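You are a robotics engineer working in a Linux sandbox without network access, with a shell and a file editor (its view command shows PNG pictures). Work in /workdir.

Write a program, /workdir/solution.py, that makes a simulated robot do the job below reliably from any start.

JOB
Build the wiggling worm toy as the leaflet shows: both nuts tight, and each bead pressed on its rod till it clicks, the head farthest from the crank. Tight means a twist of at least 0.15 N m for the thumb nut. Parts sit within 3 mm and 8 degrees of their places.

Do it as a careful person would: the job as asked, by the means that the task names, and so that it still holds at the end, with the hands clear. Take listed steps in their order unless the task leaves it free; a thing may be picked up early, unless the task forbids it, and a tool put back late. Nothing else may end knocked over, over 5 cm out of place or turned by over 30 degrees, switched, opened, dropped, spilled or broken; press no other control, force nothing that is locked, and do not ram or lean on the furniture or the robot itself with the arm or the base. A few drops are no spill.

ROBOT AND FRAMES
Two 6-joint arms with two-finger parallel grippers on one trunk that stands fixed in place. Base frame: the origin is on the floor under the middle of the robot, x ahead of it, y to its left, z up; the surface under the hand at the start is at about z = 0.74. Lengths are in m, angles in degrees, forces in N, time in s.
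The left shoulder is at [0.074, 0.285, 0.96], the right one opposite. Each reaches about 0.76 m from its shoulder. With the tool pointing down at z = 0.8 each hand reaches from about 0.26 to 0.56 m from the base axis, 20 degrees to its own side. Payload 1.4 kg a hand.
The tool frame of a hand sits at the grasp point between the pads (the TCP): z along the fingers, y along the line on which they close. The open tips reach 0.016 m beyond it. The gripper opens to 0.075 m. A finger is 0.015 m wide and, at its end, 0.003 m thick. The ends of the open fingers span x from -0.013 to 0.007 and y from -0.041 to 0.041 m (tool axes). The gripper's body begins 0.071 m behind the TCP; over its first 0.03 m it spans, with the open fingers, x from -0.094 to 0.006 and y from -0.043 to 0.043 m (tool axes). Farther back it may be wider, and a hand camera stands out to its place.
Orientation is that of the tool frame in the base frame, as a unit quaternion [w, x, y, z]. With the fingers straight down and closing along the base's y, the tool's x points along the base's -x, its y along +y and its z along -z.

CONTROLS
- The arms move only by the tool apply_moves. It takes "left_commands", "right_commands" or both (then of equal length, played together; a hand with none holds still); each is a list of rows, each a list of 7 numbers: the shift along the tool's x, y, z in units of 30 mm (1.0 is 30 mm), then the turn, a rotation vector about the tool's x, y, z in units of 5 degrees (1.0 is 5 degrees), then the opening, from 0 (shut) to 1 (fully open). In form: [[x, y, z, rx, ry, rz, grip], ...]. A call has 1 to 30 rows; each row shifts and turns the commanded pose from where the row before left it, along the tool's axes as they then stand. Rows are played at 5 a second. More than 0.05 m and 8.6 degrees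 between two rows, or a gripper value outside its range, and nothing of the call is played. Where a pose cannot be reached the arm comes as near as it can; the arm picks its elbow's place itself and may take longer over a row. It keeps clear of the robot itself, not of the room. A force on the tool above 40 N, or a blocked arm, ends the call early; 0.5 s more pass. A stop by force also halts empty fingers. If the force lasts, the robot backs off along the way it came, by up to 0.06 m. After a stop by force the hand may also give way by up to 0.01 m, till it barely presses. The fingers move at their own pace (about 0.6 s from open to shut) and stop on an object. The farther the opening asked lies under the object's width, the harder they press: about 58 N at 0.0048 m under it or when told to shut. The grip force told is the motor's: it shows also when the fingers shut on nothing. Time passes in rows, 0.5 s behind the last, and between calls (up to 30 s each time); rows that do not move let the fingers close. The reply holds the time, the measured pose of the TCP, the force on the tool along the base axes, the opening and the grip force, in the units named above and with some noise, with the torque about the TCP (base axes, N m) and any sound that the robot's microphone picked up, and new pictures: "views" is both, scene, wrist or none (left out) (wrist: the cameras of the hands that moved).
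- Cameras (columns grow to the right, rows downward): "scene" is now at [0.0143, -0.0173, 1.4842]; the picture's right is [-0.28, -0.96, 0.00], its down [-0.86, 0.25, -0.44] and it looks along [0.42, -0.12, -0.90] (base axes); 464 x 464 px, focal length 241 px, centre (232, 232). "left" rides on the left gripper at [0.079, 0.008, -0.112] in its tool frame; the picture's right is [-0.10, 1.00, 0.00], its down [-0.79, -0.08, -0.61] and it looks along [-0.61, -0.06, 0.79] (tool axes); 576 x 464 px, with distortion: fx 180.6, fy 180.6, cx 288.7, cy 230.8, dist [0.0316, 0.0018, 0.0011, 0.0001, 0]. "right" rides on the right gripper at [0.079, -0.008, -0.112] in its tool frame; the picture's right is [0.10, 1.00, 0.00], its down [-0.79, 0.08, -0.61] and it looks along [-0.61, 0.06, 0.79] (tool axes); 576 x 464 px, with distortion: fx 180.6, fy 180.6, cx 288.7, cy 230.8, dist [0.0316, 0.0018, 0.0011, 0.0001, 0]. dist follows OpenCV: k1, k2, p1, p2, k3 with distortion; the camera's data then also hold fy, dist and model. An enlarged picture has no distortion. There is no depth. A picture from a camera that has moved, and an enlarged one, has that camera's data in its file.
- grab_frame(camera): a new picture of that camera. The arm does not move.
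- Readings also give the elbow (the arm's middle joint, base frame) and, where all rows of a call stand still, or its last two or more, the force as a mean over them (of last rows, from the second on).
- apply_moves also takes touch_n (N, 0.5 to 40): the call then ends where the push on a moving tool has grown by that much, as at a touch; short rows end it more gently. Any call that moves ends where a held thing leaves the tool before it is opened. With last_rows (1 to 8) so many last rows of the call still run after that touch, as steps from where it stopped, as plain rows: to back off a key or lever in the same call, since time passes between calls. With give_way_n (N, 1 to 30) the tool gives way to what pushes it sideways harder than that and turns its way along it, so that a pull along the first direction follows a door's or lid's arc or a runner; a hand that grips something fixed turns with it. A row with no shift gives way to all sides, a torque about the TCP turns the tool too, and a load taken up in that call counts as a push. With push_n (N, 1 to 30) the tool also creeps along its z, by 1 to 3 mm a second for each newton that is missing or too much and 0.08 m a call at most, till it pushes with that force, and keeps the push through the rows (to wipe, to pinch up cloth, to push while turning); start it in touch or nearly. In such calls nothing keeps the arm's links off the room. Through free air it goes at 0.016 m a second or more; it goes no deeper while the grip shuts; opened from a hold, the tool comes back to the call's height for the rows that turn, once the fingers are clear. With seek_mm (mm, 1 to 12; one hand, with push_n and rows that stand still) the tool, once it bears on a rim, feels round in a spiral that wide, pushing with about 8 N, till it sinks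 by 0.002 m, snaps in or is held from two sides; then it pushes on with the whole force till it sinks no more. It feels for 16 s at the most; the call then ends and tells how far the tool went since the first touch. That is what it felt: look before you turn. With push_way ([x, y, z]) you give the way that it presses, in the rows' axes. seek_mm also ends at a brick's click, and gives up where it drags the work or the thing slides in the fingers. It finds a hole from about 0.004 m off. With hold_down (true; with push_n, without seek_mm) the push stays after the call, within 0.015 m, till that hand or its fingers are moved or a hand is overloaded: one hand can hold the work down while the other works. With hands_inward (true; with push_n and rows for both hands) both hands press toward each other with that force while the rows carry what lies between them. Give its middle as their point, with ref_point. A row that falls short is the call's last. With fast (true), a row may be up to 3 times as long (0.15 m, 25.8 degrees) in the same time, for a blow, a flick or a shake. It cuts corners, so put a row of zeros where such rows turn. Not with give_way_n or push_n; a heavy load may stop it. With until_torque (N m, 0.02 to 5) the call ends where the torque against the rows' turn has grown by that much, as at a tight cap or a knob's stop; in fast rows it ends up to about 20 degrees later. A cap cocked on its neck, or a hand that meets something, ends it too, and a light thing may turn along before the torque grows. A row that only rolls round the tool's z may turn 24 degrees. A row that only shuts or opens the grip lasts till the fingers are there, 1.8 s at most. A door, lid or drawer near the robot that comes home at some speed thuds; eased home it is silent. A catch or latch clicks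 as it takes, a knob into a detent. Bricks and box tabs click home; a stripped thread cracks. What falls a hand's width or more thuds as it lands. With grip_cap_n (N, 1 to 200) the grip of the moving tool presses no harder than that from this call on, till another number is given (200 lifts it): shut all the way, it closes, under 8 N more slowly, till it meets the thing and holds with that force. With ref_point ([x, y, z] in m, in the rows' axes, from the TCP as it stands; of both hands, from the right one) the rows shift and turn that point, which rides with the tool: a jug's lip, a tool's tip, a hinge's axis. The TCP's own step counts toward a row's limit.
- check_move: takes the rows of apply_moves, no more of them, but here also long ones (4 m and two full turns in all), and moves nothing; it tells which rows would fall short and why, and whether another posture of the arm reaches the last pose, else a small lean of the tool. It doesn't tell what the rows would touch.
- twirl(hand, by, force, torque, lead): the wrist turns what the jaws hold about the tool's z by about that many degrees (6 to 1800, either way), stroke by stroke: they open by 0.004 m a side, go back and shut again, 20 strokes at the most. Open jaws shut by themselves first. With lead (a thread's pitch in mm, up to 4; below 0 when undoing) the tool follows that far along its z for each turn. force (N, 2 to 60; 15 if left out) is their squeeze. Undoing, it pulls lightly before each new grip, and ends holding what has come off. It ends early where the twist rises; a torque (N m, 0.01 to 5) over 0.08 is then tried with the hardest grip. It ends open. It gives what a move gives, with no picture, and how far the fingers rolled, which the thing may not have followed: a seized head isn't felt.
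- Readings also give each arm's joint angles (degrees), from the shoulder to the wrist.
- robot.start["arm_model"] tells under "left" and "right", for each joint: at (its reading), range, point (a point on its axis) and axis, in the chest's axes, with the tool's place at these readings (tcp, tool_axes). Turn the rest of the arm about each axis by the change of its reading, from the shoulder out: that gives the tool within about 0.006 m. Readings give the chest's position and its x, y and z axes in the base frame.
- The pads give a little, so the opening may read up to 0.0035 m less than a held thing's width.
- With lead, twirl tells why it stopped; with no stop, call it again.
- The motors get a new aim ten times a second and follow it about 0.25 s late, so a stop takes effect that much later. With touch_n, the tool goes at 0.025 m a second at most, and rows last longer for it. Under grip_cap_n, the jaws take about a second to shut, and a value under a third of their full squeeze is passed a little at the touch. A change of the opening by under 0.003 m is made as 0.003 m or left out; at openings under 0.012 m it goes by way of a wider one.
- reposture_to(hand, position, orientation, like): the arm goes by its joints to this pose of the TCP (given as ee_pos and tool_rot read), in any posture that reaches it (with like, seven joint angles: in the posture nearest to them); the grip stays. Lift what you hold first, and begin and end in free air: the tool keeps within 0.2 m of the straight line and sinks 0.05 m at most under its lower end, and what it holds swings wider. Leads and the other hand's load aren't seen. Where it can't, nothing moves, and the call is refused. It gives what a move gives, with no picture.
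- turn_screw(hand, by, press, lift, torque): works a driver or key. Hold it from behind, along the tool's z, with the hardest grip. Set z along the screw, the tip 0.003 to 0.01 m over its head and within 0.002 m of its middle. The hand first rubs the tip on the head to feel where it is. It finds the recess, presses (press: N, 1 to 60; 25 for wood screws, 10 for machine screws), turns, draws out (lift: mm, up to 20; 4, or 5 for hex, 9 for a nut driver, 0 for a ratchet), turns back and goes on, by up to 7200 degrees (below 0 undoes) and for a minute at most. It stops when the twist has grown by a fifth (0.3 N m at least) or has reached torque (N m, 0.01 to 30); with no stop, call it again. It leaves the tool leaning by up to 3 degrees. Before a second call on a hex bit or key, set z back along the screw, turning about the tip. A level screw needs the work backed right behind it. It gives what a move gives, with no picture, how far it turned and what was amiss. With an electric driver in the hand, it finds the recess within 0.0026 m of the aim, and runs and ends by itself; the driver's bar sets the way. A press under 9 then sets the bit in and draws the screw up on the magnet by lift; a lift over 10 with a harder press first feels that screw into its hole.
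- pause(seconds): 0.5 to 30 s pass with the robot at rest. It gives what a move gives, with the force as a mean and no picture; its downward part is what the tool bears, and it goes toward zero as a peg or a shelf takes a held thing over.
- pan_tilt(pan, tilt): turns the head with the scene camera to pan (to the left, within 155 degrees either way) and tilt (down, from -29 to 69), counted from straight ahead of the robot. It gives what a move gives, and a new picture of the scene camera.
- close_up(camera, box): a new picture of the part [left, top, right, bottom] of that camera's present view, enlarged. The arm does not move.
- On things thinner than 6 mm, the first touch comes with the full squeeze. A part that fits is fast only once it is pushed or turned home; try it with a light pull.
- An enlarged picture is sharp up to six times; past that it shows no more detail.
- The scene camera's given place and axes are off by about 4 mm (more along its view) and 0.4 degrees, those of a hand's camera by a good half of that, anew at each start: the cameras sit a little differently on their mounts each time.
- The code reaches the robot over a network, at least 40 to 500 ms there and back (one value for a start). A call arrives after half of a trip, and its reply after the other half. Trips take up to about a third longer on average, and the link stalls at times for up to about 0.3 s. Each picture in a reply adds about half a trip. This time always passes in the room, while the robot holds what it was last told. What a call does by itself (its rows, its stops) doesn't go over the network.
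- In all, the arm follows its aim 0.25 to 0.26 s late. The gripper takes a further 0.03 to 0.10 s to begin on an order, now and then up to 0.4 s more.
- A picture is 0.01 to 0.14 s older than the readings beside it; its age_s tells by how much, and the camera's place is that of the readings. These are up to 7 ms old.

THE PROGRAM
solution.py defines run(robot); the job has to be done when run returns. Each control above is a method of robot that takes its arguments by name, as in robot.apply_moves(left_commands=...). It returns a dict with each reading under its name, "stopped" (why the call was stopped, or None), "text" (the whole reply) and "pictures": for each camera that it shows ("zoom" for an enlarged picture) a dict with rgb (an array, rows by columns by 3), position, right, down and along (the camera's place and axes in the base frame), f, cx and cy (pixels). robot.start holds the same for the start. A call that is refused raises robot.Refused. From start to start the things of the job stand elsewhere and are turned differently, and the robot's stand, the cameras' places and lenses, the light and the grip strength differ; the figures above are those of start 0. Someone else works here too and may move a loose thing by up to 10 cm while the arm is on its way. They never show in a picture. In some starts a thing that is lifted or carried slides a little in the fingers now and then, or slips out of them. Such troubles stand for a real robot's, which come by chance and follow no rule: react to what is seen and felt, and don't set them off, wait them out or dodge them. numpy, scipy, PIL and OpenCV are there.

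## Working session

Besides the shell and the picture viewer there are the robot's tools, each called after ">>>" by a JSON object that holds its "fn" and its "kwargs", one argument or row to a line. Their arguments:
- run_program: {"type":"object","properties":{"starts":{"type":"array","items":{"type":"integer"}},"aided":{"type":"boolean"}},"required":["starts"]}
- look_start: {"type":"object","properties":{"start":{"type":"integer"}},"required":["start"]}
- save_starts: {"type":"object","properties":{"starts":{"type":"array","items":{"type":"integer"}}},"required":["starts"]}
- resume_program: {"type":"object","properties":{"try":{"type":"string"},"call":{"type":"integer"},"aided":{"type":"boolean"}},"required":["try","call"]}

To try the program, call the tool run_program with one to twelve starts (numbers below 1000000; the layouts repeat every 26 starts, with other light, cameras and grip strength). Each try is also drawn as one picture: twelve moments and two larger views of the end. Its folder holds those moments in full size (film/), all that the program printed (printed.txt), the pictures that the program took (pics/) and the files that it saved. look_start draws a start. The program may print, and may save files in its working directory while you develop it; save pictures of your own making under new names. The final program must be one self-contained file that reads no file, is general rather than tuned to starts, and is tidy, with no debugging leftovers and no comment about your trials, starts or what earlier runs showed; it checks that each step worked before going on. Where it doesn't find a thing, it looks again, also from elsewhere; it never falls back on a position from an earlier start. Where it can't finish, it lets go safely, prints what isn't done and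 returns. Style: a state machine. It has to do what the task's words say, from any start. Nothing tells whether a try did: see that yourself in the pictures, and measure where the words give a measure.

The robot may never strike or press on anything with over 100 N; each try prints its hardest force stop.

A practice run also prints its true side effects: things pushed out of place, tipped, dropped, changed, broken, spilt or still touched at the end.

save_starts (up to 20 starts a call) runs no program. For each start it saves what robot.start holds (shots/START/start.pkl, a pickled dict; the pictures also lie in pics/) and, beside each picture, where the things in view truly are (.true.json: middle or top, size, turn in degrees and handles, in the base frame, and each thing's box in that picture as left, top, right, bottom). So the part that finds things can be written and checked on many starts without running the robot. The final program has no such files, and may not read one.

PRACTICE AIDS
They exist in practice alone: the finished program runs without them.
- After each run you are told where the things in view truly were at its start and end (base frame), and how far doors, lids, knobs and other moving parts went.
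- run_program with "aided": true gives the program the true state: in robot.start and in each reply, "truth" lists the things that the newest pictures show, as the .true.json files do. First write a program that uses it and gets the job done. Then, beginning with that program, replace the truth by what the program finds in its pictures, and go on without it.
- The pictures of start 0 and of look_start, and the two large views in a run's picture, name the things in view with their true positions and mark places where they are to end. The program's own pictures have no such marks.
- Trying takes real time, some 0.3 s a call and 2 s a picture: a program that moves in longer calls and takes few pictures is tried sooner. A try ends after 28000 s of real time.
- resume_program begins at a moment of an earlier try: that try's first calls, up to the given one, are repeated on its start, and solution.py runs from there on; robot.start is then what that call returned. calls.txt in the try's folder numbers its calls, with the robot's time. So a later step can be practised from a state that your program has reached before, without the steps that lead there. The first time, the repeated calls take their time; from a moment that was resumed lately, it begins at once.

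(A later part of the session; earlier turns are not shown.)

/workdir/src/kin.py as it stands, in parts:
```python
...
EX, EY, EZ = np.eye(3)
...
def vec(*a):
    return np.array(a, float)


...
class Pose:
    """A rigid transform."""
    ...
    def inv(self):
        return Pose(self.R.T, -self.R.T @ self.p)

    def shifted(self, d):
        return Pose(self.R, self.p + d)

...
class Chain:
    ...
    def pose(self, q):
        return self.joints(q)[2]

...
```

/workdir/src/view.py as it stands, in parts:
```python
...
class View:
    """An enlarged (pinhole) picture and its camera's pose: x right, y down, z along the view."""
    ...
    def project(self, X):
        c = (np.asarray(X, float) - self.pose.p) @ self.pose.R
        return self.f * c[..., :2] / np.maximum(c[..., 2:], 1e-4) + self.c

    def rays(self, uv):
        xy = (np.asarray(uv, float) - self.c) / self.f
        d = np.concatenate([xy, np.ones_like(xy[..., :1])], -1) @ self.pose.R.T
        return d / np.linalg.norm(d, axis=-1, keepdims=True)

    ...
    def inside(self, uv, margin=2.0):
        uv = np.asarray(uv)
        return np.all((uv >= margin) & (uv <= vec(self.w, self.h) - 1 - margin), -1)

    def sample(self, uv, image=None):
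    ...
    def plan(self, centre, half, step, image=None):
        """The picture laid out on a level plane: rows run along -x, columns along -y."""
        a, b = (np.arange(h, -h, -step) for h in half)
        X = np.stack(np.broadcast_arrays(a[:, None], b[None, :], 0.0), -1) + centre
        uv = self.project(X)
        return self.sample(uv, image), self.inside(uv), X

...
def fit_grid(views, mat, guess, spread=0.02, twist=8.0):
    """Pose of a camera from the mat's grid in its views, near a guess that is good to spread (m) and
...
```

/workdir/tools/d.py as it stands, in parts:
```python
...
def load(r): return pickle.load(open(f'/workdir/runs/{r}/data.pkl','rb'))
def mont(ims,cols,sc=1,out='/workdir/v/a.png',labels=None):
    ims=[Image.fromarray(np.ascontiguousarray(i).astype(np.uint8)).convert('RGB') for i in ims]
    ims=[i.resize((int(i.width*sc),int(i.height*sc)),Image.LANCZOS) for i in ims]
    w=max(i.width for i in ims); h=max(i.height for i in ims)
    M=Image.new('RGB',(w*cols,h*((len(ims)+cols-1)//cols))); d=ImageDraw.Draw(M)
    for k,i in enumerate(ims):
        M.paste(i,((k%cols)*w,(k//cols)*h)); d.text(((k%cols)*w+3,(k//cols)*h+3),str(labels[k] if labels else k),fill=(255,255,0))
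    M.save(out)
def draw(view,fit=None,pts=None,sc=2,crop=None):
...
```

>>> {"fn": "run_program", "kwargs": {
  "starts": [0,1,4,6,7,8,9,11,13,17,18,20],
  "aided": true
}}

```text
start 0: the program ran to its end; ended at 30 s after 27 calls; force stops 0; side effects: none; picture: runs/007_start0/film.png
truly, at the start (base frame, m): guide bar middle [0.215, -0.063, 0.758], turned -90.0 degrees; grass card middle [0.46, -0.063, 0.773], turned -90.0 degrees; push rod middle [0.27, 0.204, 0.791], turned -90.0 degrees; push rod middle [0.32, 0.204, 0.791], turned -90.0 degrees; push rod middle [0.37, 0.204, 0.791], turned -90.0 degrees; push rod middle [0.42, 0.204, 0.791], turned -90.0 degrees; push rod middle [0.27, 0.156, 0.791], turned -90.0 degrees; push rod middle [0.32, 0.156, 0.791], turned -90.0 degrees; push rod middle [0.37, 0.156, 0.791], turned -90.0 degrees; push rod middle [0.42, 0.156, 0.791], turned -90.0 degrees; thumb nut middle [0.277, -0.093, 0.755], turned 32.0 degrees; thumb nut middle [0.184, -0.257, 0.755], turned -65.0 degrees; head bead middle [0.346, -0.449, 0.753], turned 133.0 degrees; body bead middle [0.261, -0.27, 0.762], turned 123.0 degrees; body bead middle [0.43, -0.363, 0.762], turned -90.0 degrees; body bead middle [0.285, -0.16, 0.762], turned 21.0 degrees
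truly, at the end (base frame, m): guide bar middle [0.215, -0.063, 0.758], turned -90.0 degrees; grass card middle [0.46, -0.063, 0.773], turned -90.0 degrees; push rod middle [0.27, 0.204, 0.791], turned -90.0 degrees; push rod middle [0.32, 0.204, 0.791], turned -90.0 degrees; push rod middle [0.37, 0.204, 0.791], turned -90.0 degrees; push rod middle [0.42, 0.204, 0.791], turned -90.0 degrees; push rod middle [0.27, 0.156, 0.791], turned -90.0 degrees; push rod middle [0.32, 0.156, 0.791], turned -90.0 degrees; push rod middle [0.37, 0.156, 0.791], turned -90.0 degrees; push rod middle [0.42, 0.156, 0.791], turned -90.0 degrees; thumb nut middle [0.277, -0.093, 0.755], turned 32.0 degrees; thumb nut middle [0.184, -0.257, 0.755], turned -65.0 degrees; head bead middle [0.346, -0.449, 0.753], turned 133.0 degrees; body bead middle [0.261, -0.27, 0.762], turned 123.0 degrees; body bead middle [0.43, -0.363, 0.762], turned -90.0 degrees; body bead middle [0.285, -0.16, 0.762], turned 21.0 degrees

start 1: the program ran to its end; ended at 31 s after 27 calls; force stops 0; side effects: none; picture: runs/007_start1/film.png
truly, at the start (base frame, m): guide bar middle [0.364, -0.057, 0.758], turned 88.0 degrees; grass card middle [0.61, -0.113, 0.773], turned -90.0 degrees; push rod middle [0.42, 0.154, 0.791], turned -90.0 degrees; push rod middle [0.47, 0.154, 0.791], turned -90.0 degrees; push rod middle [0.52, 0.154, 0.791], turned -90.0 degrees; push rod middle [0.57, 0.154, 0.791], turned -90.0 degrees; push rod middle [0.42, 0.106, 0.791], turned -90.0 degrees; push rod middle [0.47, 0.106, 0.791], turned -90.0 degrees; push rod middle [0.52, 0.106, 0.791], turned -90.0 degrees; push rod middle [0.57, 0.106, 0.791], turned -90.0 degrees; thumb nut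 middle [0.428, -0.23, 0.755], turned -89.0 degrees; thumb nut middle [0.307, -0.227, 0.752], turned -8.0 degrees; head bead middle [0.607, -0.423, 0.762], turned 87.0 degrees; body bead middle [0.421, -0.121, 0.762], turned -6.0 degrees; body bead middle [0.668, -0.415, 0.762], turned -148.0 degrees; body bead middle [0.406, -0.303, 0.762], turned -75.0 degrees
truly, at the end (base frame, m): guide bar middle [0.364, -0.057, 0.758], turned 88.0 degrees; grass card middle [0.61, -0.113, 0.773], turned -90.0 degrees; push rod middle [0.42, 0.154, 0.791], turned -90.0 degrees; push rod middle [0.47, 0.154, 0.791], turned -90.0 degrees; push rod middle [0.52, 0.154, 0.791], turned -90.0 degrees; push rod middle [0.57, 0.154, 0.791], turned -90.0 degrees; push rod middle [0.42, 0.106, 0.791], turned -90.0 degrees; push rod middle [0.47, 0.106, 0.791], turned -90.0 degrees; push rod middle [0.52, 0.106, 0.791], turned -90.0 degrees; push rod middle [0.57, 0.106, 0.791], turned -90.0 degrees; thumb nut middle [0.428, -0.23, 0.755], turned -89.0 degrees; thumb nut middle [0.307, -0.227, 0.752], turned -8.0 degrees; head bead middle [0.607, -0.423, 0.762], turned 87.0 degrees; body bead middle [0.421, -0.121, 0.762], turned -6.0 degrees; body bead middle [0.668, -0.415, 0.762], turned -148.0 degrees; body bead middle [0.406, -0.303, 0.762], turned -75.0 degrees

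start 4: the program ran to its end; ended at 26 s after 27 calls; force stops 0; side effects: none; picture: runs/007_start4/film.png
truly, at the start (base frame, m): guide bar middle [0.306, 0.125, 0.755], turned -90.0 degrees; grass card middle [0.61, 0.037, 0.773], turned -90.0 degrees; push rod middle [0.42, 0.304, 0.791], turned -90.0 degrees; push rod middle [0.47, 0.304, 0.791], turned -90.0 degrees; push rod middle [0.52, 0.304, 0.791], turned -90.0 degrees; push rod middle [0.57, 0.304, 0.791], turned -90.0 degrees; push rod middle [0.42, 0.256, 0.791], turned -90.0 degrees; push rod middle [0.47, 0.256, 0.791], turned -90.0 degrees; push rod middle [0.52, 0.256, 0.791], turned -90.0 degrees; push rod middle [0.57, 0.256, 0.791], turned -90.0 degrees; thumb nut middle [0.427, -0.027, 0.755], turned -107.0 degrees; thumb nut middle [0.357, -0.099, 0.755], turned 82.0 degrees; head bead middle [0.553, -0.309, 0.753], turned -49.0 degrees; body bead middle [0.423, 0.044, 0.762], turned -41.0 degrees; body bead middle [0.58, -0.263, 0.762], turned -90.0 degrees; body bead middle [0.403, -0.222, 0.762], turned 77.0 degrees
truly, at the end (base frame, m): guide bar middle [0.306, 0.125, 0.755], turned -90.0 degrees; grass card middle [0.61, 0.037, 0.773], turned -90.0 degrees; push rod middle [0.42, 0.304, 0.791], turned -90.0 degrees; push rod middle [0.47, 0.304, 0.791], turned -90.0 degrees; push rod middle [0.52, 0.304, 0.791], turned -90.0 degrees; push rod middle [0.57, 0.304, 0.791], turned -90.0 degrees; push rod middle [0.42, 0.256, 0.791], turned -90.0 degrees; push rod middle [0.47, 0.256, 0.791], turned -90.0 degrees; push rod middle [0.52, 0.256, 0.791], turned -90.0 degrees; push rod middle [0.57, 0.256, 0.791], turned -90.0 degrees; thumb nut middle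 [0.427, -0.027, 0.755], turned -107.0 degrees; thumb nut middle [0.357, -0.099, 0.755], turned 82.0 degrees; head bead middle [0.553, -0.309, 0.753], turned -49.0 degrees; body bead middle [0.423, 0.044, 0.762], turned -41.0 degrees; body bead middle [0.58, -0.263, 0.762], turned -90.0 degrees; body bead middle [0.403, -0.222, 0.762], turned 77.0 degrees

start 6: the program ran to its end; ended at 38 s after 27 calls; force stops 0; side effects: none; picture: runs/007_start6/film.png
truly, at the start (base frame, m): guide bar middle [0.353, -0.019, 0.758], turned 89.0 degrees; grass card middle [0.61, -0.113, 0.773], turned -90.0 degrees; push rod middle [0.42, 0.154, 0.791], turned -90.0 degrees; push rod middle [0.47, 0.154, 0.791], turned -90.0 degrees; push rod middle [0.52, 0.154, 0.791], turned -90.0 degrees; push rod middle [0.57, 0.154, 0.791], turned -90.0 degrees; push rod middle [0.42, 0.106, 0.791], turned -90.0 degrees; push rod middle [0.47, 0.106, 0.791], turned -90.0 degrees; push rod middle [0.52, 0.106, 0.791], turned -90.0 degrees; push rod middle [0.57, 0.106, 0.791], turned -90.0 degrees; thumb nut middle [0.32, -0.22, 0.755], turned 172.0 degrees; thumb nut middle [0.433, -0.054, 0.755], turned 30.0 degrees; head bead middle [0.632, -0.485, 0.753], turned -167.0 degrees; body bead middle [0.334, -0.313, 0.762], turned -31.0 degrees; body bead middle [0.43, -0.134, 0.762], turned -114.0 degrees; body bead middle [0.354, -0.44, 0.762], turned 141.0 degrees
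truly, at the end (base frame, m): guide bar middle [0.353, -0.019, 0.758], turned 89.0 degrees; grass card middle [0.61, -0.113, 0.773], turned -90.0 degrees; push rod middle [0.42, 0.154, 0.791], turned -90.0 degrees; push rod middle [0.47, 0.154, 0.791], turned -90.0 degrees; push rod middle [0.52, 0.154, 0.791], turned -90.0 degrees; push rod middle [0.57, 0.154, 0.791], turned -90.0 degrees; push rod middle [0.42, 0.106, 0.791], turned -90.0 degrees; push rod middle [0.47, 0.106, 0.791], turned -90.0 degrees; push rod middle [0.52, 0.106, 0.791], turned -90.0 degrees; push rod middle [0.57, 0.106, 0.791], turned -90.0 degrees; thumb nut middle [0.32, -0.22, 0.755], turned 172.0 degrees; thumb nut middle [0.433, -0.054, 0.755], turned 30.0 degrees; head bead middle [0.632, -0.485, 0.753], turned -167.0 degrees; body bead middle [0.334, -0.313, 0.762], turned -31.0 degrees; body bead middle [0.58, -0.413, 0.762], turned -90.0 degrees; body bead middle [0.43, -0.134, 0.762], turned -114.0 degrees

start 7: the program ran to its end; ended at 27 s after 27 calls; force stops 0; side effects: none; picture: runs/007_start7/film.png
truly, at the start (base frame, m): guide bar middle [0.315, -0.013, 0.758], turned -90.0 degrees; grass card middle [0.56, -0.013, 0.773], turned -90.0 degrees; push rod middle [0.37, 0.254, 0.791], turned -90.0 degrees; push rod middle [0.42, 0.254, 0.791], turned -90.0 degrees; push rod middle [0.47, 0.254, 0.791], turned -90.0 degrees; push rod middle [0.52, 0.254, 0.791], turned -90.0 degrees; push rod middle [0.37, 0.206, 0.791], turned -90.0 degrees; push rod middle [0.42, 0.206, 0.791], turned -90.0 degrees; push rod middle [0.47, 0.206, 0.791], turned -90.0 degrees; push rod middle [0.52, 0.206, 0.791], turned -90.0 degrees; thumb nut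 middle [0.26, -0.038, 0.753], turned 81.0 degrees; thumb nut middle [0.259, 0.01, 0.753], turned 126.0 degrees; head bead middle [0.612, -0.358, 0.754], turned -116.0 degrees; body bead middle [0.36, -0.267, 0.762], turned 64.0 degrees; body bead middle [0.547, -0.316, 0.762], turned -109.0 degrees; body bead middle [0.287, -0.228, 0.762], turned 58.0 degrees
truly, at the end (base frame, m): guide bar middle [0.315, -0.013, 0.758], turned -90.0 degrees; grass card middle [0.56, -0.013, 0.773], turned -90.0 degrees; push rod middle [0.37, 0.254, 0.791], turned -90.0 degrees; push rod middle [0.42, 0.254, 0.791], turned -90.0 degrees; push rod middle [0.47, 0.254, 0.791], turned -90.0 degrees; push rod middle [0.52, 0.254, 0.791], turned -90.0 degrees; push rod middle [0.37, 0.206, 0.791], turned -90.0 degrees; push rod middle [0.42, 0.206, 0.791], turned -90.0 degrees; push rod middle [0.52, 0.206, 0.791], turned -90.0 degrees; thumb nut middle [0.26, -0.038, 0.753], turned 81.0 degrees; thumb nut middle [0.259, 0.01, 0.753], turned 126.0 degrees; head bead middle [0.612, -0.358, 0.754], turned -116.0 degrees; body bead middle [0.36, -0.267, 0.762], turned 64.0 degrees; body bead middle [0.547, -0.316, 0.762], turned -109.0 degrees; body bead middle [0.287, -0.228, 0.762], turned 58.0 degrees; body bead middle [0.301, -0.402, 0.753], turned 125.0 degrees

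start 8: the program ran to its end; ended at 42 s after 40 calls; force stops 0; side effects: none; picture: runs/007_start8/film.png
truly, at the start (base frame, m): guide bar middle [0.265, 0.094, 0.758], turned -93.0 degrees; grass card middle [0.51, 0.037, 0.773], turned -90.0 degrees; push rod middle [0.32, 0.304, 0.791], turned -90.0 degrees; push rod middle [0.37, 0.304, 0.791], turned -90.0 degrees; push rod middle [0.42, 0.304, 0.791], turned -90.0 degrees; push rod middle [0.47, 0.304, 0.791], turned -90.0 degrees; push rod middle [0.32, 0.256, 0.791], turned -90.0 degrees; push rod middle [0.37, 0.256, 0.791], turned -90.0 degrees; push rod middle [0.42, 0.256, 0.791], turned -90.0 degrees; push rod middle [0.47, 0.256, 0.791], turned -90.0 degrees; thumb nut middle [0.209, 0.084, 0.753], turned 101.0 degrees; thumb nut middle [0.276, -0.137, 0.755], turned 62.0 degrees; head bead middle [0.222, -0.357, 0.753], turned 164.0 degrees; body bead middle [0.59, -0.22, 0.762], turned -93.0 degrees; body bead middle [0.48, -0.263, 0.762], turned -90.0 degrees; body bead middle [0.196, -0.195, 0.753], turned 111.0 degrees
truly, at the end (base frame, m): guide bar middle [0.265, 0.094, 0.758], turned -93.0 degrees; grass card middle [0.51, 0.037, 0.773], turned -90.0 degrees; push rod middle [0.32, 0.304, 0.791], turned -90.0 degrees; push rod middle [0.37, 0.304, 0.791], turned -90.0 degrees; push rod middle [0.42, 0.304, 0.791], turned -90.0 degrees; push rod middle [0.32, 0.256, 0.791], turned -90.0 degrees; push rod middle [0.37, 0.256, 0.791], turned -90.0 degrees; push rod middle [0.42, 0.256, 0.791], turned -90.0 degrees; thumb nut middle [0.209, 0.084, 0.753], turned 101.0 degrees; thumb nut middle [0.276, -0.137, 0.755], turned 62.0 degrees; head bead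 middle [0.222, -0.357, 0.753], turned 164.0 degrees; body bead middle [0.59, -0.22, 0.762], turned -93.0 degrees; body bead middle [0.48, -0.263, 0.762], turned -90.0 degrees; body bead middle [0.196, -0.195, 0.753], turned 111.0 degrees; body bead middle [0.532, -0.289, 0.762], turned 107.0 degrees; body bead middle [0.301, -0.223, 0.762], turned -69.0 degrees

start 9: the program ran to its end; ended at 28 s after 27 calls; force stops 0; side effects: none; picture: runs/007_start9/film.png
truly, at the start (base frame, m): guide bar middle [0.415, -0.063, 0.758], turned -90.0 degrees; grass card middle [0.66, -0.063, 0.773], turned -90.0 degrees; push rod middle [0.47, 0.204, 0.791], turned -90.0 degrees; push rod middle [0.52, 0.204, 0.791], turned -90.0 degrees; push rod middle [0.57, 0.204, 0.791], turned -90.0 degrees; push rod middle [0.62, 0.204, 0.791], turned -90.0 degrees; push rod middle [0.47, 0.156, 0.791], turned -90.0 degrees; push rod middle [0.52, 0.156, 0.791], turned -90.0 degrees; push rod middle [0.57, 0.156, 0.791], turned -90.0 degrees; push rod middle [0.62, 0.156, 0.791], turned -90.0 degrees; thumb nut middle [0.48, -0.048, 0.755], turned -168.0 degrees; thumb nut middle [0.357, -0.084, 0.752], turned -154.0 degrees; head bead middle [0.561, -0.465, 0.753], turned 171.0 degrees; body bead middle [0.462, -0.331, 0.762], turned -93.0 degrees; body bead middle [0.63, -0.363, 0.762], turned -90.0 degrees; body bead middle [0.352, -0.231, 0.753], turned 53.0 degrees
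truly, at the end (base frame, m): guide bar middle [0.415, -0.063, 0.758], turned -90.0 degrees; grass card middle [0.66, -0.063, 0.773], turned -90.0 degrees; push rod middle [0.47, 0.204, 0.791], turned -90.0 degrees; push rod middle [0.52, 0.204, 0.791], turned -90.0 degrees; push rod middle [0.57, 0.204, 0.791], turned -90.0 degrees; push rod middle [0.62, 0.204, 0.791], turned -90.0 degrees; push rod middle [0.47, 0.156, 0.791], turned -90.0 degrees; push rod middle [0.52, 0.156, 0.791], turned -90.0 degrees; push rod middle [0.57, 0.156, 0.791], turned -90.0 degrees; push rod middle [0.62, 0.156, 0.791], turned -90.0 degrees; thumb nut middle [0.48, -0.048, 0.755], turned -168.0 degrees; thumb nut middle [0.357, -0.084, 0.752], turned -154.0 degrees; head bead middle [0.561, -0.465, 0.753], turned 171.0 degrees; body bead middle [0.462, -0.331, 0.762], turned -93.0 degrees; body bead middle [0.63, -0.363, 0.762], turned -90.0 degrees; body bead middle [0.352, -0.231, 0.753], turned 53.0 degrees

start 11: the program ran to its end; ended at 23 s after 27 calls; force stops 0; side effects: none; picture: runs/007_start11/film.png
truly, at the start (base frame, m): guide bar middle [0.231, 0.019, 0.758], turned -98.0 degrees; grass card middle [0.51, -0.063, 0.773], turned -90.0 degrees; push rod middle [0.32, 0.204, 0.791], turned -90.0 degrees; push rod middle [0.37, 0.204, 0.791], turned -90.0 degrees; push rod middle [0.42, 0.204, 0.791], turned -90.0 degrees; push rod middle [0.47, 0.204, 0.791], turned -90.0 degrees; push rod middle [0.32, 0.156, 0.791], turned -90.0 degrees; push rod middle [0.37, 0.156, 0.791], turned -90.0 degrees; push rod middle [0.42, 0.156, 0.791], turned -90.0 degrees; push rod middle [0.47, 0.156, 0.791], turned -90.0 degrees; thumb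 nut middle [0.387, -0.252, 0.755], turned -86.0 degrees; thumb nut middle [0.208, -0.219, 0.752], turned 79.0 degrees; head bead middle [0.415, -0.363, 0.762], turned -90.0 degrees; body bead middle [0.234, -0.357, 0.762], turned 15.0 degrees; body bead middle [0.48, -0.363, 0.762], turned -90.0 degrees; body bead middle [0.336, -0.313, 0.762], turned -148.0 degrees
truly, at the end (base frame, m): guide bar middle [0.231, 0.019, 0.758], turned -98.0 degrees; grass card middle [0.51, -0.063, 0.773], turned -90.0 degrees; push rod middle [0.32, 0.204, 0.791], turned -90.0 degrees; push rod middle [0.37, 0.204, 0.791], turned -90.0 degrees; push rod middle [0.42, 0.204, 0.791], turned -90.0 degrees; push rod middle [0.47, 0.204, 0.791], turned -90.0 degrees; push rod middle [0.32, 0.156, 0.791], turned -90.0 degrees; push rod middle [0.37, 0.156, 0.791], turned -90.0 degrees; push rod middle [0.42, 0.156, 0.791], turned -90.0 degrees; push rod middle [0.47, 0.156, 0.791], turned -90.0 degrees; thumb nut middle [0.387, -0.252, 0.755], turned -86.0 degrees; thumb nut middle [0.208, -0.219, 0.752], turned 79.0 degrees; head bead middle [0.415, -0.363, 0.762], turned -90.0 degrees; body bead middle [0.234, -0.357, 0.762], turned 15.0 degrees; body bead middle [0.48, -0.363, 0.762], turned -90.0 degrees; body bead middle [0.336, -0.313, 0.762], turned -148.0 degrees

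start 13: the program ran to its end; ended at 35 s after 27 calls; force stops 0; side effects: none; picture: runs/007_start13/film.png
truly, at the start (base frame, m): guide bar middle [0.365, 0.087, 0.758], turned -90.0 degrees; grass card middle [0.61, 0.087, 0.773], turned -90.0 degrees; push rod middle [0.42, 0.354, 0.791], turned -90.0 degrees; push rod middle [0.47, 0.354, 0.791], turned -90.0 degrees; push rod middle [0.52, 0.354, 0.791], turned -90.0 degrees; push rod middle [0.57, 0.354, 0.791], turned -90.0 degrees; push rod middle [0.42, 0.306, 0.791], turned -90.0 degrees; push rod middle [0.47, 0.306, 0.791], turned -90.0 degrees; push rod middle [0.52, 0.306, 0.791], turned -90.0 degrees; push rod middle [0.57, 0.306, 0.791], turned -90.0 degrees; thumb nut middle [0.422, 0.142, 0.755], turned -82.0 degrees; thumb nut middle [0.335, -0.176, 0.755], turned -22.0 degrees; head bead middle [0.523, -0.261, 0.753], turned -144.0 degrees; body bead middle [0.413, 0.059, 0.762], turned 121.0 degrees; body bead middle [0.58, -0.213, 0.762], turned -90.0 degrees; body bead middle [0.446, -0.177, 0.762], turned -127.0 degrees
truly, at the end (base frame, m): guide bar middle [0.365, 0.087, 0.758], turned -90.0 degrees; grass card middle [0.61, 0.087, 0.773], turned -90.0 degrees; push rod middle [0.47, 0.354, 0.791], turned -90.0 degrees; push rod middle [0.52, 0.354, 0.791], turned -90.0 degrees; push rod middle [0.57, 0.354, 0.791], turned -90.0 degrees; push rod middle [0.42, 0.306, 0.791], turned -90.0 degrees; push rod middle [0.47, 0.306, 0.791], turned -90.0 degrees; push rod middle [0.52, 0.306, 0.791], turned -90.0 degrees; push rod middle [0.57, 0.306, 0.791], turned -90.0 degrees; thumb nut middle [0.422, 0.142, 0.755], turned -82.0 degrees; thumb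 nut middle [0.335, -0.176, 0.755], turned -22.0 degrees; head bead middle [0.523, -0.261, 0.753], turned -144.0 degrees; body bead middle [0.413, 0.059, 0.762], turned 121.0 degrees; body bead middle [0.58, -0.213, 0.762], turned -90.0 degrees; body bead middle [0.446, -0.177, 0.762], turned -127.0 degrees; body bead middle [0.647, -0.225, 0.762], turned 17.0 degrees

start 17: the program ran to its end; ended at 32 s after 27 calls; force stops 0; side effects: none; picture: runs/007_start17/film.png
truly, at the start (base frame, m): guide bar middle [0.365, -0.063, 0.758], turned -90.0 degrees; grass card middle [0.61, -0.063, 0.773], turned -90.0 degrees; push rod middle [0.42, 0.204, 0.791], turned -90.0 degrees; push rod middle [0.47, 0.204, 0.791], turned -90.0 degrees; push rod middle [0.52, 0.204, 0.791], turned -90.0 degrees; push rod middle [0.57, 0.204, 0.791], turned -90.0 degrees; push rod middle [0.42, 0.156, 0.791], turned -90.0 degrees; push rod middle [0.47, 0.156, 0.791], turned -90.0 degrees; push rod middle [0.52, 0.156, 0.791], turned -90.0 degrees; push rod middle [0.57, 0.156, 0.791], turned -90.0 degrees; thumb nut middle [0.419, 0.04, 0.755], turned -108.0 degrees; thumb nut middle [0.41, -0.206, 0.755], turned 5.0 degrees; head bead middle [0.457, -0.409, 0.753], turned -133.0 degrees; body bead middle [0.324, -0.26, 0.762], turned 131.0 degrees; body bead middle [0.483, -0.256, 0.762], turned 172.0 degrees; body bead middle [0.296, -0.362, 0.753], turned 8.0 degrees
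truly, at the end (base frame, m): guide bar middle [0.365, -0.063, 0.758], turned -90.0 degrees; grass card middle [0.61, -0.063, 0.773], turned -90.0 degrees; push rod middle [0.42, 0.204, 0.791], turned -90.0 degrees; push rod middle [0.47, 0.204, 0.791], turned -90.0 degrees; push rod middle [0.52, 0.204, 0.791], turned -90.0 degrees; push rod middle [0.57, 0.204, 0.791], turned -90.0 degrees; push rod middle [0.42, 0.156, 0.791], turned -90.0 degrees; push rod middle [0.47, 0.156, 0.791], turned -90.0 degrees; push rod middle [0.52, 0.156, 0.791], turned -90.0 degrees; push rod middle [0.57, 0.156, 0.791], turned -90.0 degrees; thumb nut middle [0.419, 0.04, 0.755], turned -108.0 degrees; thumb nut middle [0.41, -0.206, 0.755], turned 5.0 degrees; head bead middle [0.457, -0.409, 0.753], turned -133.0 degrees; body bead middle [0.324, -0.26, 0.762], turned 131.0 degrees; body bead middle [0.58, -0.363, 0.762], turned -90.0 degrees; body bead middle [0.483, -0.256, 0.762], turned 172.0 degrees

start 18: the program ran to its end; ended at 30 s after 27 calls; force stops 0; side effects: none; picture: runs/007_start18/film.png
truly, at the start (base frame, m): guide bar middle [0.415, -0.013, 0.758], turned -90.0 degrees; grass card middle [0.66, -0.013, 0.773], turned -90.0 degrees; push rod middle [0.47, 0.254, 0.791], turned -90.0 degrees; push rod middle [0.52, 0.254, 0.791], turned -90.0 degrees; push rod middle [0.57, 0.254, 0.791], turned -90.0 degrees; push rod middle [0.62, 0.254, 0.791], turned -90.0 degrees; push rod middle [0.47, 0.206, 0.791], turned -90.0 degrees; push rod middle [0.52, 0.206, 0.791], turned -90.0 degrees; push rod middle [0.57, 0.206, 0.791], turned -90.0 degrees; push rod middle [0.62, 0.206, 0.791], turned -90.0 degrees; thumb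 nut middle [0.352, 0.052, 0.746], turned -23.0 degrees; thumb nut middle [0.36, -0.098, 0.753], turned 34.0 degrees; head bead middle [0.548, -0.394, 0.753], turned 140.0 degrees; body bead middle [0.417, -0.212, 0.762], turned 149.0 degrees; body bead middle [0.63, -0.313, 0.762], turned -90.0 degrees; body bead middle [0.481, -0.198, 0.762], turned -126.0 degrees
truly, at the end (base frame, m): guide bar middle [0.415, -0.013, 0.758], turned -90.0 degrees; grass card middle [0.66, -0.013, 0.773], turned -90.0 degrees; push rod middle [0.52, 0.254, 0.791], turned -90.0 degrees; push rod middle [0.57, 0.254, 0.791], turned -90.0 degrees; push rod middle [0.62, 0.254, 0.791], turned -90.0 degrees; push rod middle [0.47, 0.206, 0.791], turned -90.0 degrees; push rod middle [0.52, 0.206, 0.791], turned -90.0 degrees; push rod middle [0.57, 0.206, 0.791], turned -90.0 degrees; push rod middle [0.62, 0.206, 0.791], turned -90.0 degrees; thumb nut middle [0.352, 0.052, 0.746], turned -23.0 degrees; thumb nut middle [0.36, -0.098, 0.753], turned 34.0 degrees; head bead middle [0.548, -0.394, 0.753], turned 140.0 degrees; body bead middle [0.417, -0.212, 0.762], turned 149.0 degrees; body bead middle [0.63, -0.313, 0.762], turned -90.0 degrees; body bead middle [0.481, -0.198, 0.762], turned -126.0 degrees; body bead middle [0.477, -0.359, 0.753], turned -8.0 degrees

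start 20: the program ran to its end; ended at 52 s after 40 calls; force stops 0; side effects: none; picture: runs/007_start20/film.png
truly, at the start (base frame, m): guide bar middle [0.265, 0.037, 0.758], turned -90.0 degrees; grass card middle [0.51, 0.037, 0.773], turned -90.0 degrees; push rod middle [0.32, 0.304, 0.791], turned -90.0 degrees; push rod middle [0.37, 0.304, 0.791], turned -90.0 degrees; push rod middle [0.42, 0.304, 0.791], turned -90.0 degrees; push rod middle [0.47, 0.304, 0.791], turned -90.0 degrees; push rod middle [0.32, 0.256, 0.791], turned -90.0 degrees; push rod middle [0.37, 0.256, 0.791], turned -90.0 degrees; push rod middle [0.42, 0.256, 0.791], turned -90.0 degrees; push rod middle [0.47, 0.256, 0.791], turned -90.0 degrees; thumb nut middle [0.217, 0.034, 0.755], turned -137.0 degrees; thumb nut middle [0.201, -0.022, 0.746], turned -69.0 degrees; head bead middle [0.547, -0.282, 0.762], turned 136.0 degrees; body bead middle [0.325, -0.014, 0.762], turned 167.0 degrees; body bead middle [0.48, -0.263, 0.762], turned -90.0 degrees; body bead middle [0.406, -0.18, 0.762], turned -70.0 degrees
truly, at the end (base frame, m): guide bar middle [0.265, 0.037, 0.758], turned -90.0 degrees; grass card middle [0.51, 0.037, 0.773], turned -90.0 degrees; push rod middle [0.32, 0.304, 0.791], turned -90.0 degrees; push rod middle [0.37, 0.304, 0.791], turned -90.0 degrees; push rod middle [0.42, 0.304, 0.791], turned -90.0 degrees; push rod middle [0.32, 0.256, 0.791], turned -90.0 degrees; push rod middle [0.37, 0.256, 0.791], turned -90.0 degrees; thumb nut middle [0.217, 0.034, 0.755], turned -137.0 degrees; thumb nut middle [0.201, -0.022, 0.746], turned -69.0 degrees; head bead middle [0.547, -0.282, 0.762], turned 136.0 degrees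; body bead middle [0.325, -0.014, 0.762], turned 167.0 degrees; body bead middle [0.48, -0.263, 0.762], turned -90.0 degrees; body bead middle [0.406, -0.18, 0.762], turned -70.0 degrees; body bead middle [0.394, -0.278, 0.762], turned 17.0 degrees; body bead middle [0.244, -0.194, 0.762], turned -2.0 degrees; body bead middle [0.502, -0.173, 0.762], turned 175.0 degrees
```

```bash
cd /workdir; grep -h STOP runs/007*/log.txt
```

```text
(no output)
```

```bash
cd /workdir
cat > tools/t5.py <<'EOF'
from d import *
exec(''.join(open(f'../src/{n}.py').read() for n in ('kin','view','fit')))
ims=[]
for s in [0,1,4,6,7,8,9,11,13,17,18,20]:
    run=f'007_start{s}'; D=load(run); V=[View(p) for p in D]; c=D[2]['toy']
    mat=Pose(None,c+[.0146,-.0124,0]); S=[v for v,p in zip(V,D) if p['tag']=='tile']
    P,_=fit_grid(S,mat,S[0].told,0.01,0.5)
    for v,p in zip(V,D):
        if p['cam']=='scene': v.pose=P
        else:
            o=fit_grid([v],mat,v.told)
            if o is None:
                if p['tag']!='finger': print(s,p['tag'],p['cam'],'fail',fit_grid.last)
                continue
            v.pose=o[0]
        p['pose']=(v.pose.R,v.pose.p)
    pickle.dump(D,open(f'../runs/{run}/data.pkl','wb'))
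    acc=0;n=1e-6
    for v in S:
        im,ok,_=v.plan(c+[0,-.07,0],(0.24,0.38),0.0014); acc=acc+im*ok[...,None]; n=n+ok[...,None]
    ims.append(acc/n)
mont(ims,3,labels=[0,1,4,6,7,8,9,11,13,17,18,20])
D=load('007_start8')
mont([(p['rgb']/255.)**.6*255 for p in D if p['tag']=='h2h' and p['cam']=='left'],3,0.9,out='../v/b.png')
EOF
cd tools; python3 t5.py
```

```text
(no output)
```

View /workdir/v/a.png

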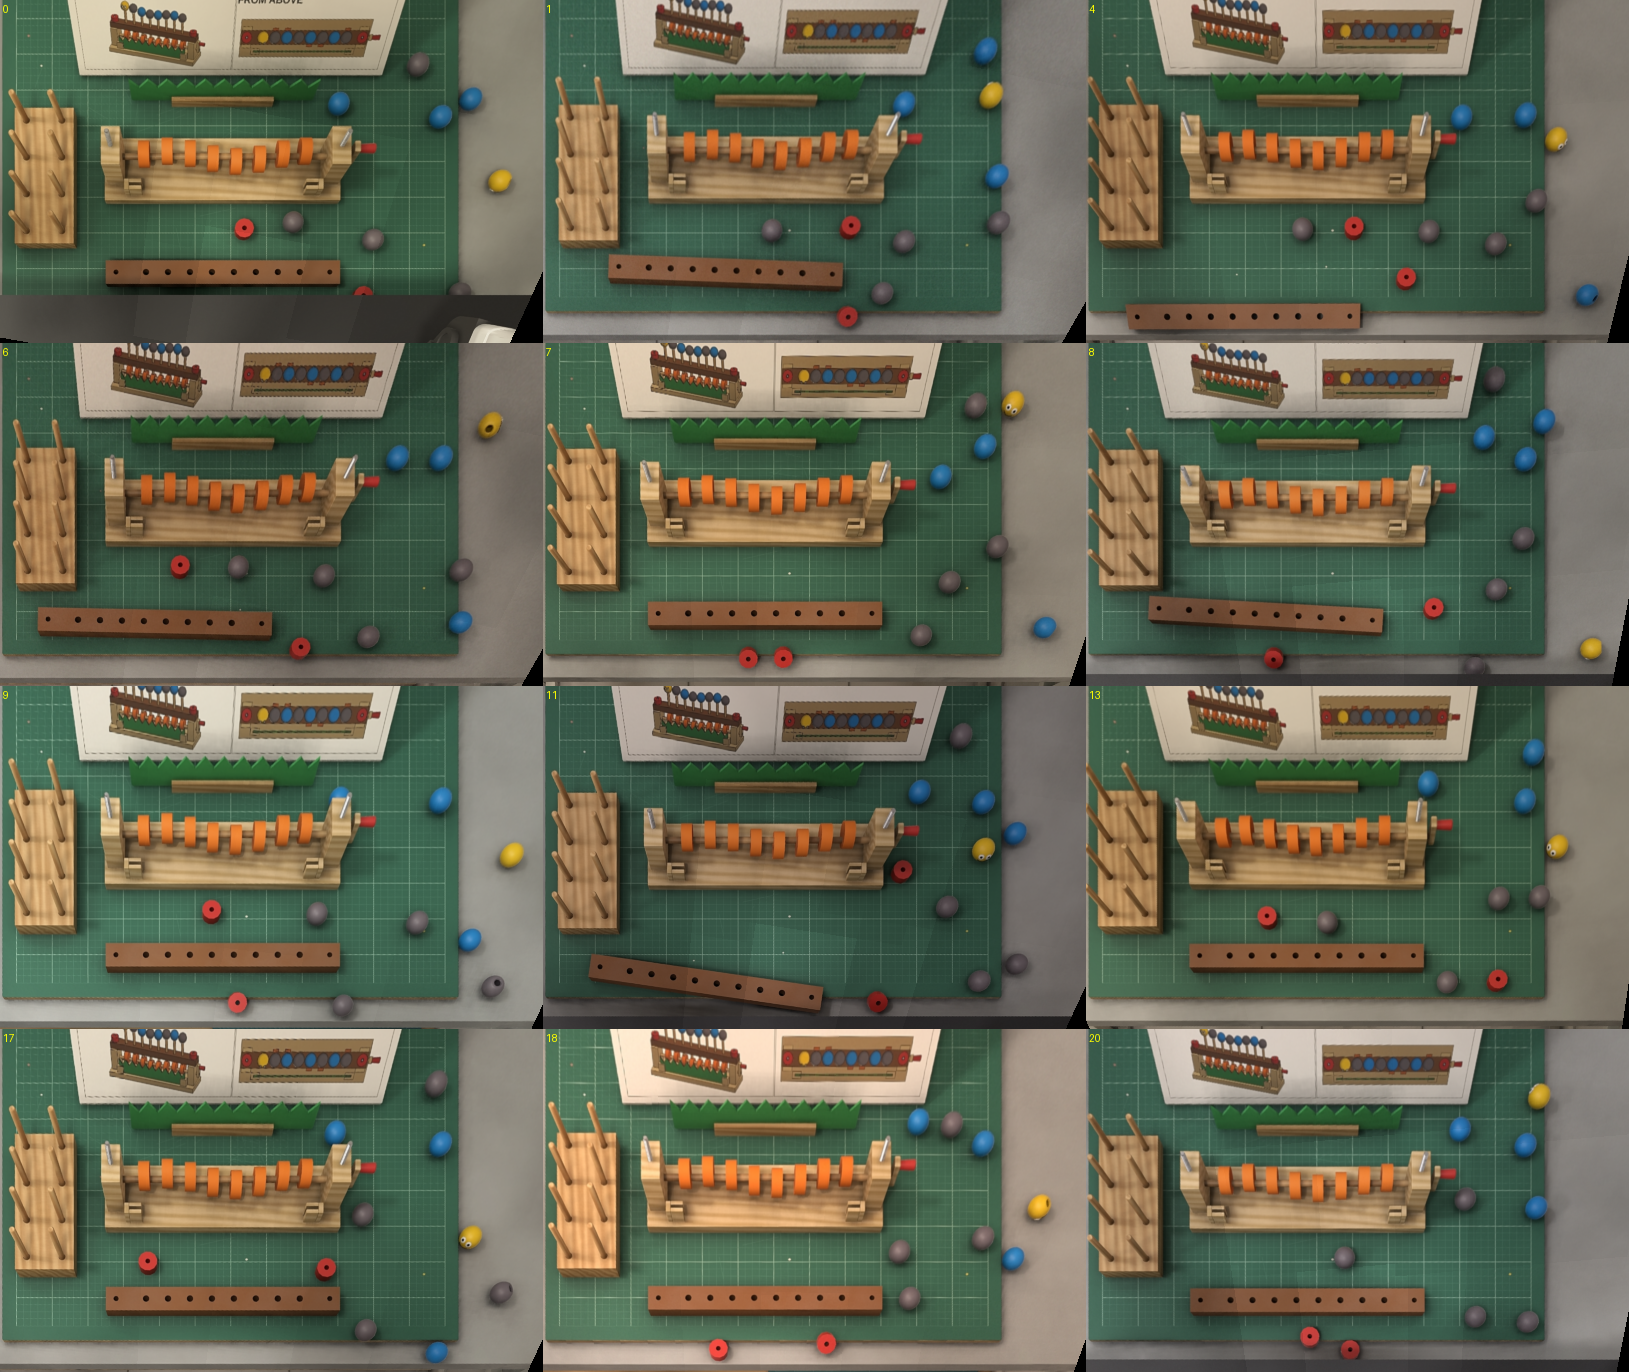

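View /workdir/v/b.png

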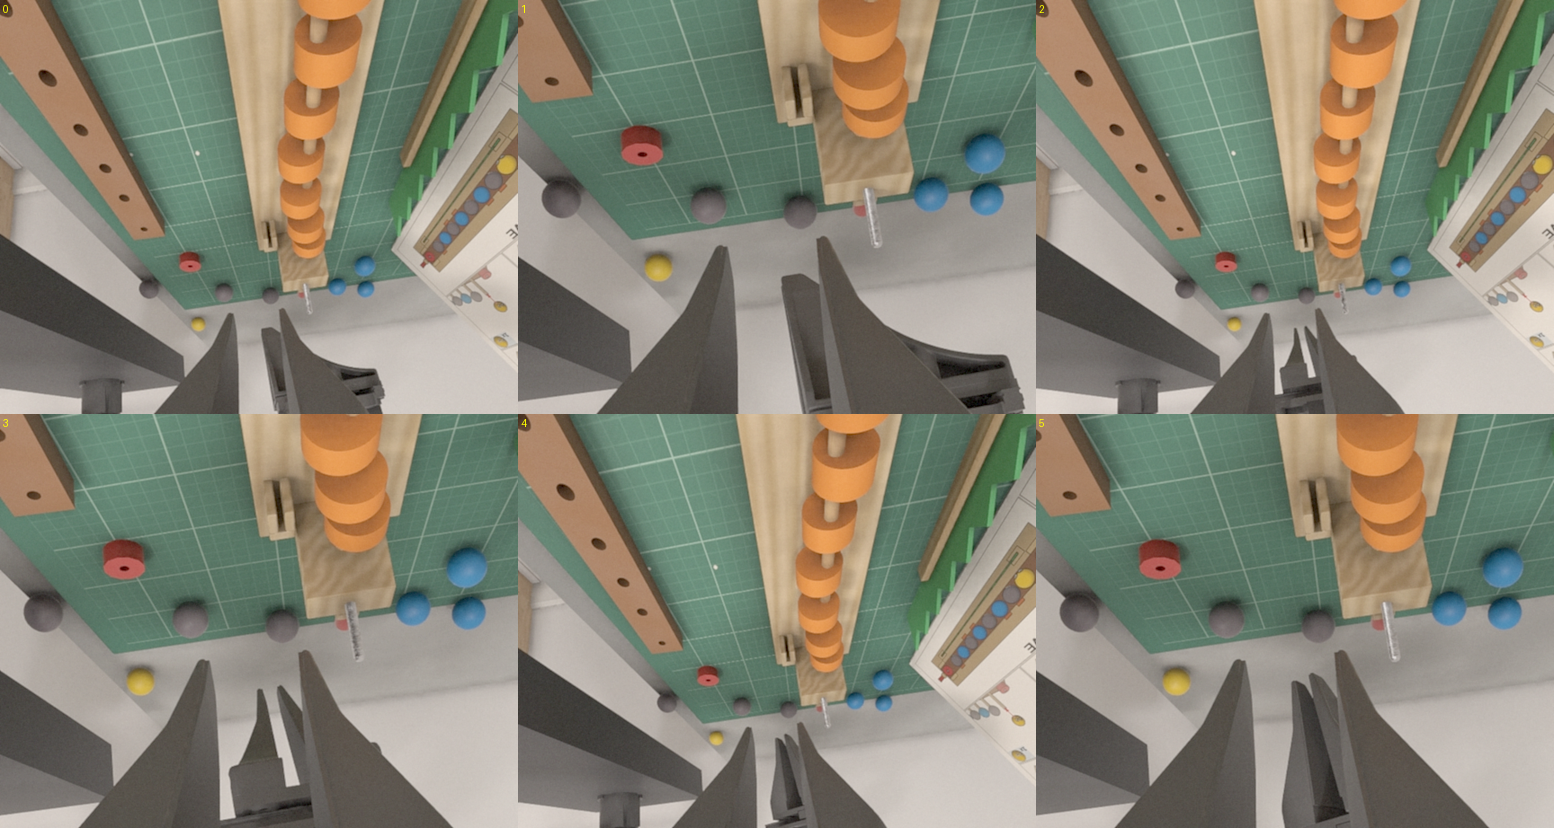

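```bash
cd /workdir
cat > tools/t6.py <<'EOF'
from d import *
exec(''.join(open(f'../src/{n}.py').read() for n in ('kin','view','fit')))
S=[0,1,4,6,7,8,9,11,13,17,18,20]
def tips(p):
    v=View(p); v.pose=Pose(*p['T']).inv()@v.told; out=[]
    for sg in (-1,1):
        u=v.project(vec(0.002,sg*(p['w']/2+.001),0.013)).astype(int)
        sub=v.val[u[1]-35:u[1]+60,u[0]-40:u[0]+40]; th=(np.median(sub[:8])+np.percentile(sub[-20:],15))/2
        m=cv2.resize(sub,None,fx=8,fy=8)<th
        n,l=cv2.connectedComponents(m.astype(np.uint8)); k=np.bincount(l[-1][l[-1]>0]).argmax(); yy,xx=np.nonzero(l==k)
        t=yy<yy.min()+24
        out.append(v.rays(vec(xx[t].mean()/8-.44+u[0]-40,yy.min()/8-.44+u[1]-35)))
    a=np.linalg.lstsq(np.c_[-out[0],out[1]],vec(0,p['w']+.002,0),rcond=None)[0]
    return v.pose.p+(a[0]*out[0]+a[1]*out[1])/2, a[1]*out[1]-a[0]*out[0]
R=np.array([[np.r_[tips(p)] for p in load(f'007_start{s}')[:2]] for s in S])*1e3
print(np.median(R,0),R.mean(0),R.std(0)); M=R.mean((0,1))[:3]; M[1]=0; print(M)
def ortho(v,O,A,B):
    a,b=np.arange(-.1,.03,.0002),np.arange(-.1,.03,.0002)
    X=O+a[None,:,None]*A+b[:,None,None]*B; uv=v.project(X); im=(v.sample(uv)/255)**.5*255*v.inside(uv)[...,None]
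    im=np.clip((im-60)*1.7,0,255); im[::50,::2]=255; im[::2,::50]=255; im[500]=[255,0,0]; im[:,500]=[255,0,0]; return im
ims=[]
for s in (8,):
    D=load(f'007_start{s}'); d=(M-R[S.index(s),0,:3])/1e3; p=D[0]; v=View(p); v.pose=(Pose(*p['T']).inv()@v.told).shifted(d); mount=v.pose
    ims.append(ortho(v,vec(0,.0375,0),EX,EZ))
    H=[p for p in D if p['tag']=='h2h']
    for k,(O,A) in enumerate(((vec(0,.005,0),EX),(vec(0,0,0),EY))):
        T=Pose(*H[3*k]['pose'])@mount.inv(); v=View(H[3*k+2]); v.pose=T.inv()@Pose(*H[3*k+1]['pose']); ims.append(ortho(v,O,A,EZ)); print(v.pose.p)
mont(ims,3,0.8)
EOF
cd tools; python3 t6.py
```

```text
[[ 8.35  0.98 13.77 -0.06 76.96 -0.04]
 [10.38  0.16 10.09  0.69 77.    0.39]] [[ 7.98  0.42 14.49  0.45 76.95  0.26]
 [ 9.59  1.2  12.86  1.18 76.94  0.67]] [[3.45 2.25 5.79 1.78 0.07 1.02]
 [4.27 2.47 6.87 1.6  0.16 0.9 ]]
[ 8.78  0.   13.67]
[ 0.02  0.31 -0.1 ]
[-0.31  0.03 -0.11]
```

View /workdir/v/a.png

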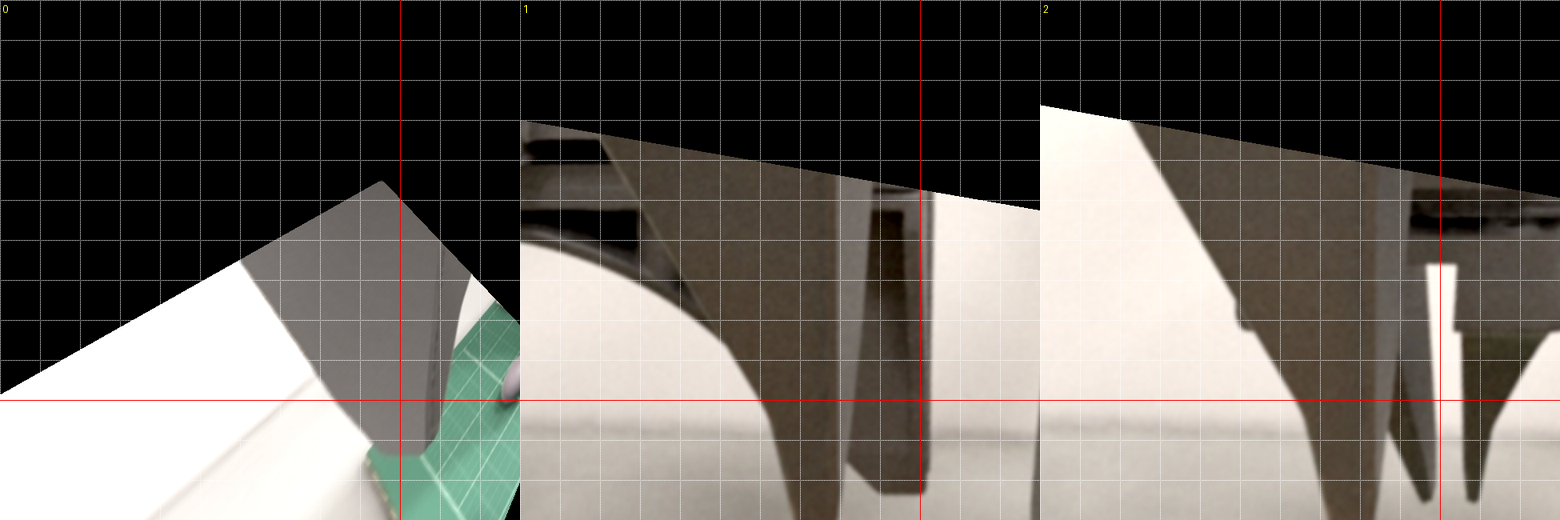

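```bash
cd /workdir; cat > tools/t7.py <<'EOF'
from d import *
exec(''.join(open(f'../src/{n}.py').read() for n in ('kin','view','fit')))
S=[0,1,4,6,7,8,9,11,13,17,18,20]
ims=[]
for s in S[:6]:
    D=[p for p in load(f'007_start{s}') if p['tag']=='finger']
    print(s,[p['w'] for p in D])
    for p in D[2:4]:
        v=View(p); v.pose=Pose(*p['T']).inv()@v.told; w=p['w']/2
        P=[vec(x,sg*(w+y),z) for sg in (-1,1) for x,y,z in np.array([(-5,0,16),(6.5,0,16),(6.5,3,16),(-13,0,8),(7.5,7,0),(7.5,0,0),(7.5,14,-12),(-30,0,-20)])/1e3]
        ims.append(draw(v,pts=np.array(P),sc=1)[50:300,50:520])
mont(ims,4,0.9)
EOF
cd tools; python3 t7.py
```

```text
0 [0.075, 0.075, 0.075, 0.0228, 0.075, 0.0222]
1 [0.0751, 0.0751, 0.0751, 0.0222, 0.0751, 0.0222]
4 [0.075, 0.075, 0.075, 0.022, 0.075, 0.0226]
6 [0.075, 0.075, 0.075, 0.0224, 0.075, 0.0221]
7 [0.0749, 0.0749, 0.0749, 0.0227, 0.0749, 0.0227]
8 [0.0752, 0.0752, 0.0752, 0.022, 0.0752, 0.0224]
```

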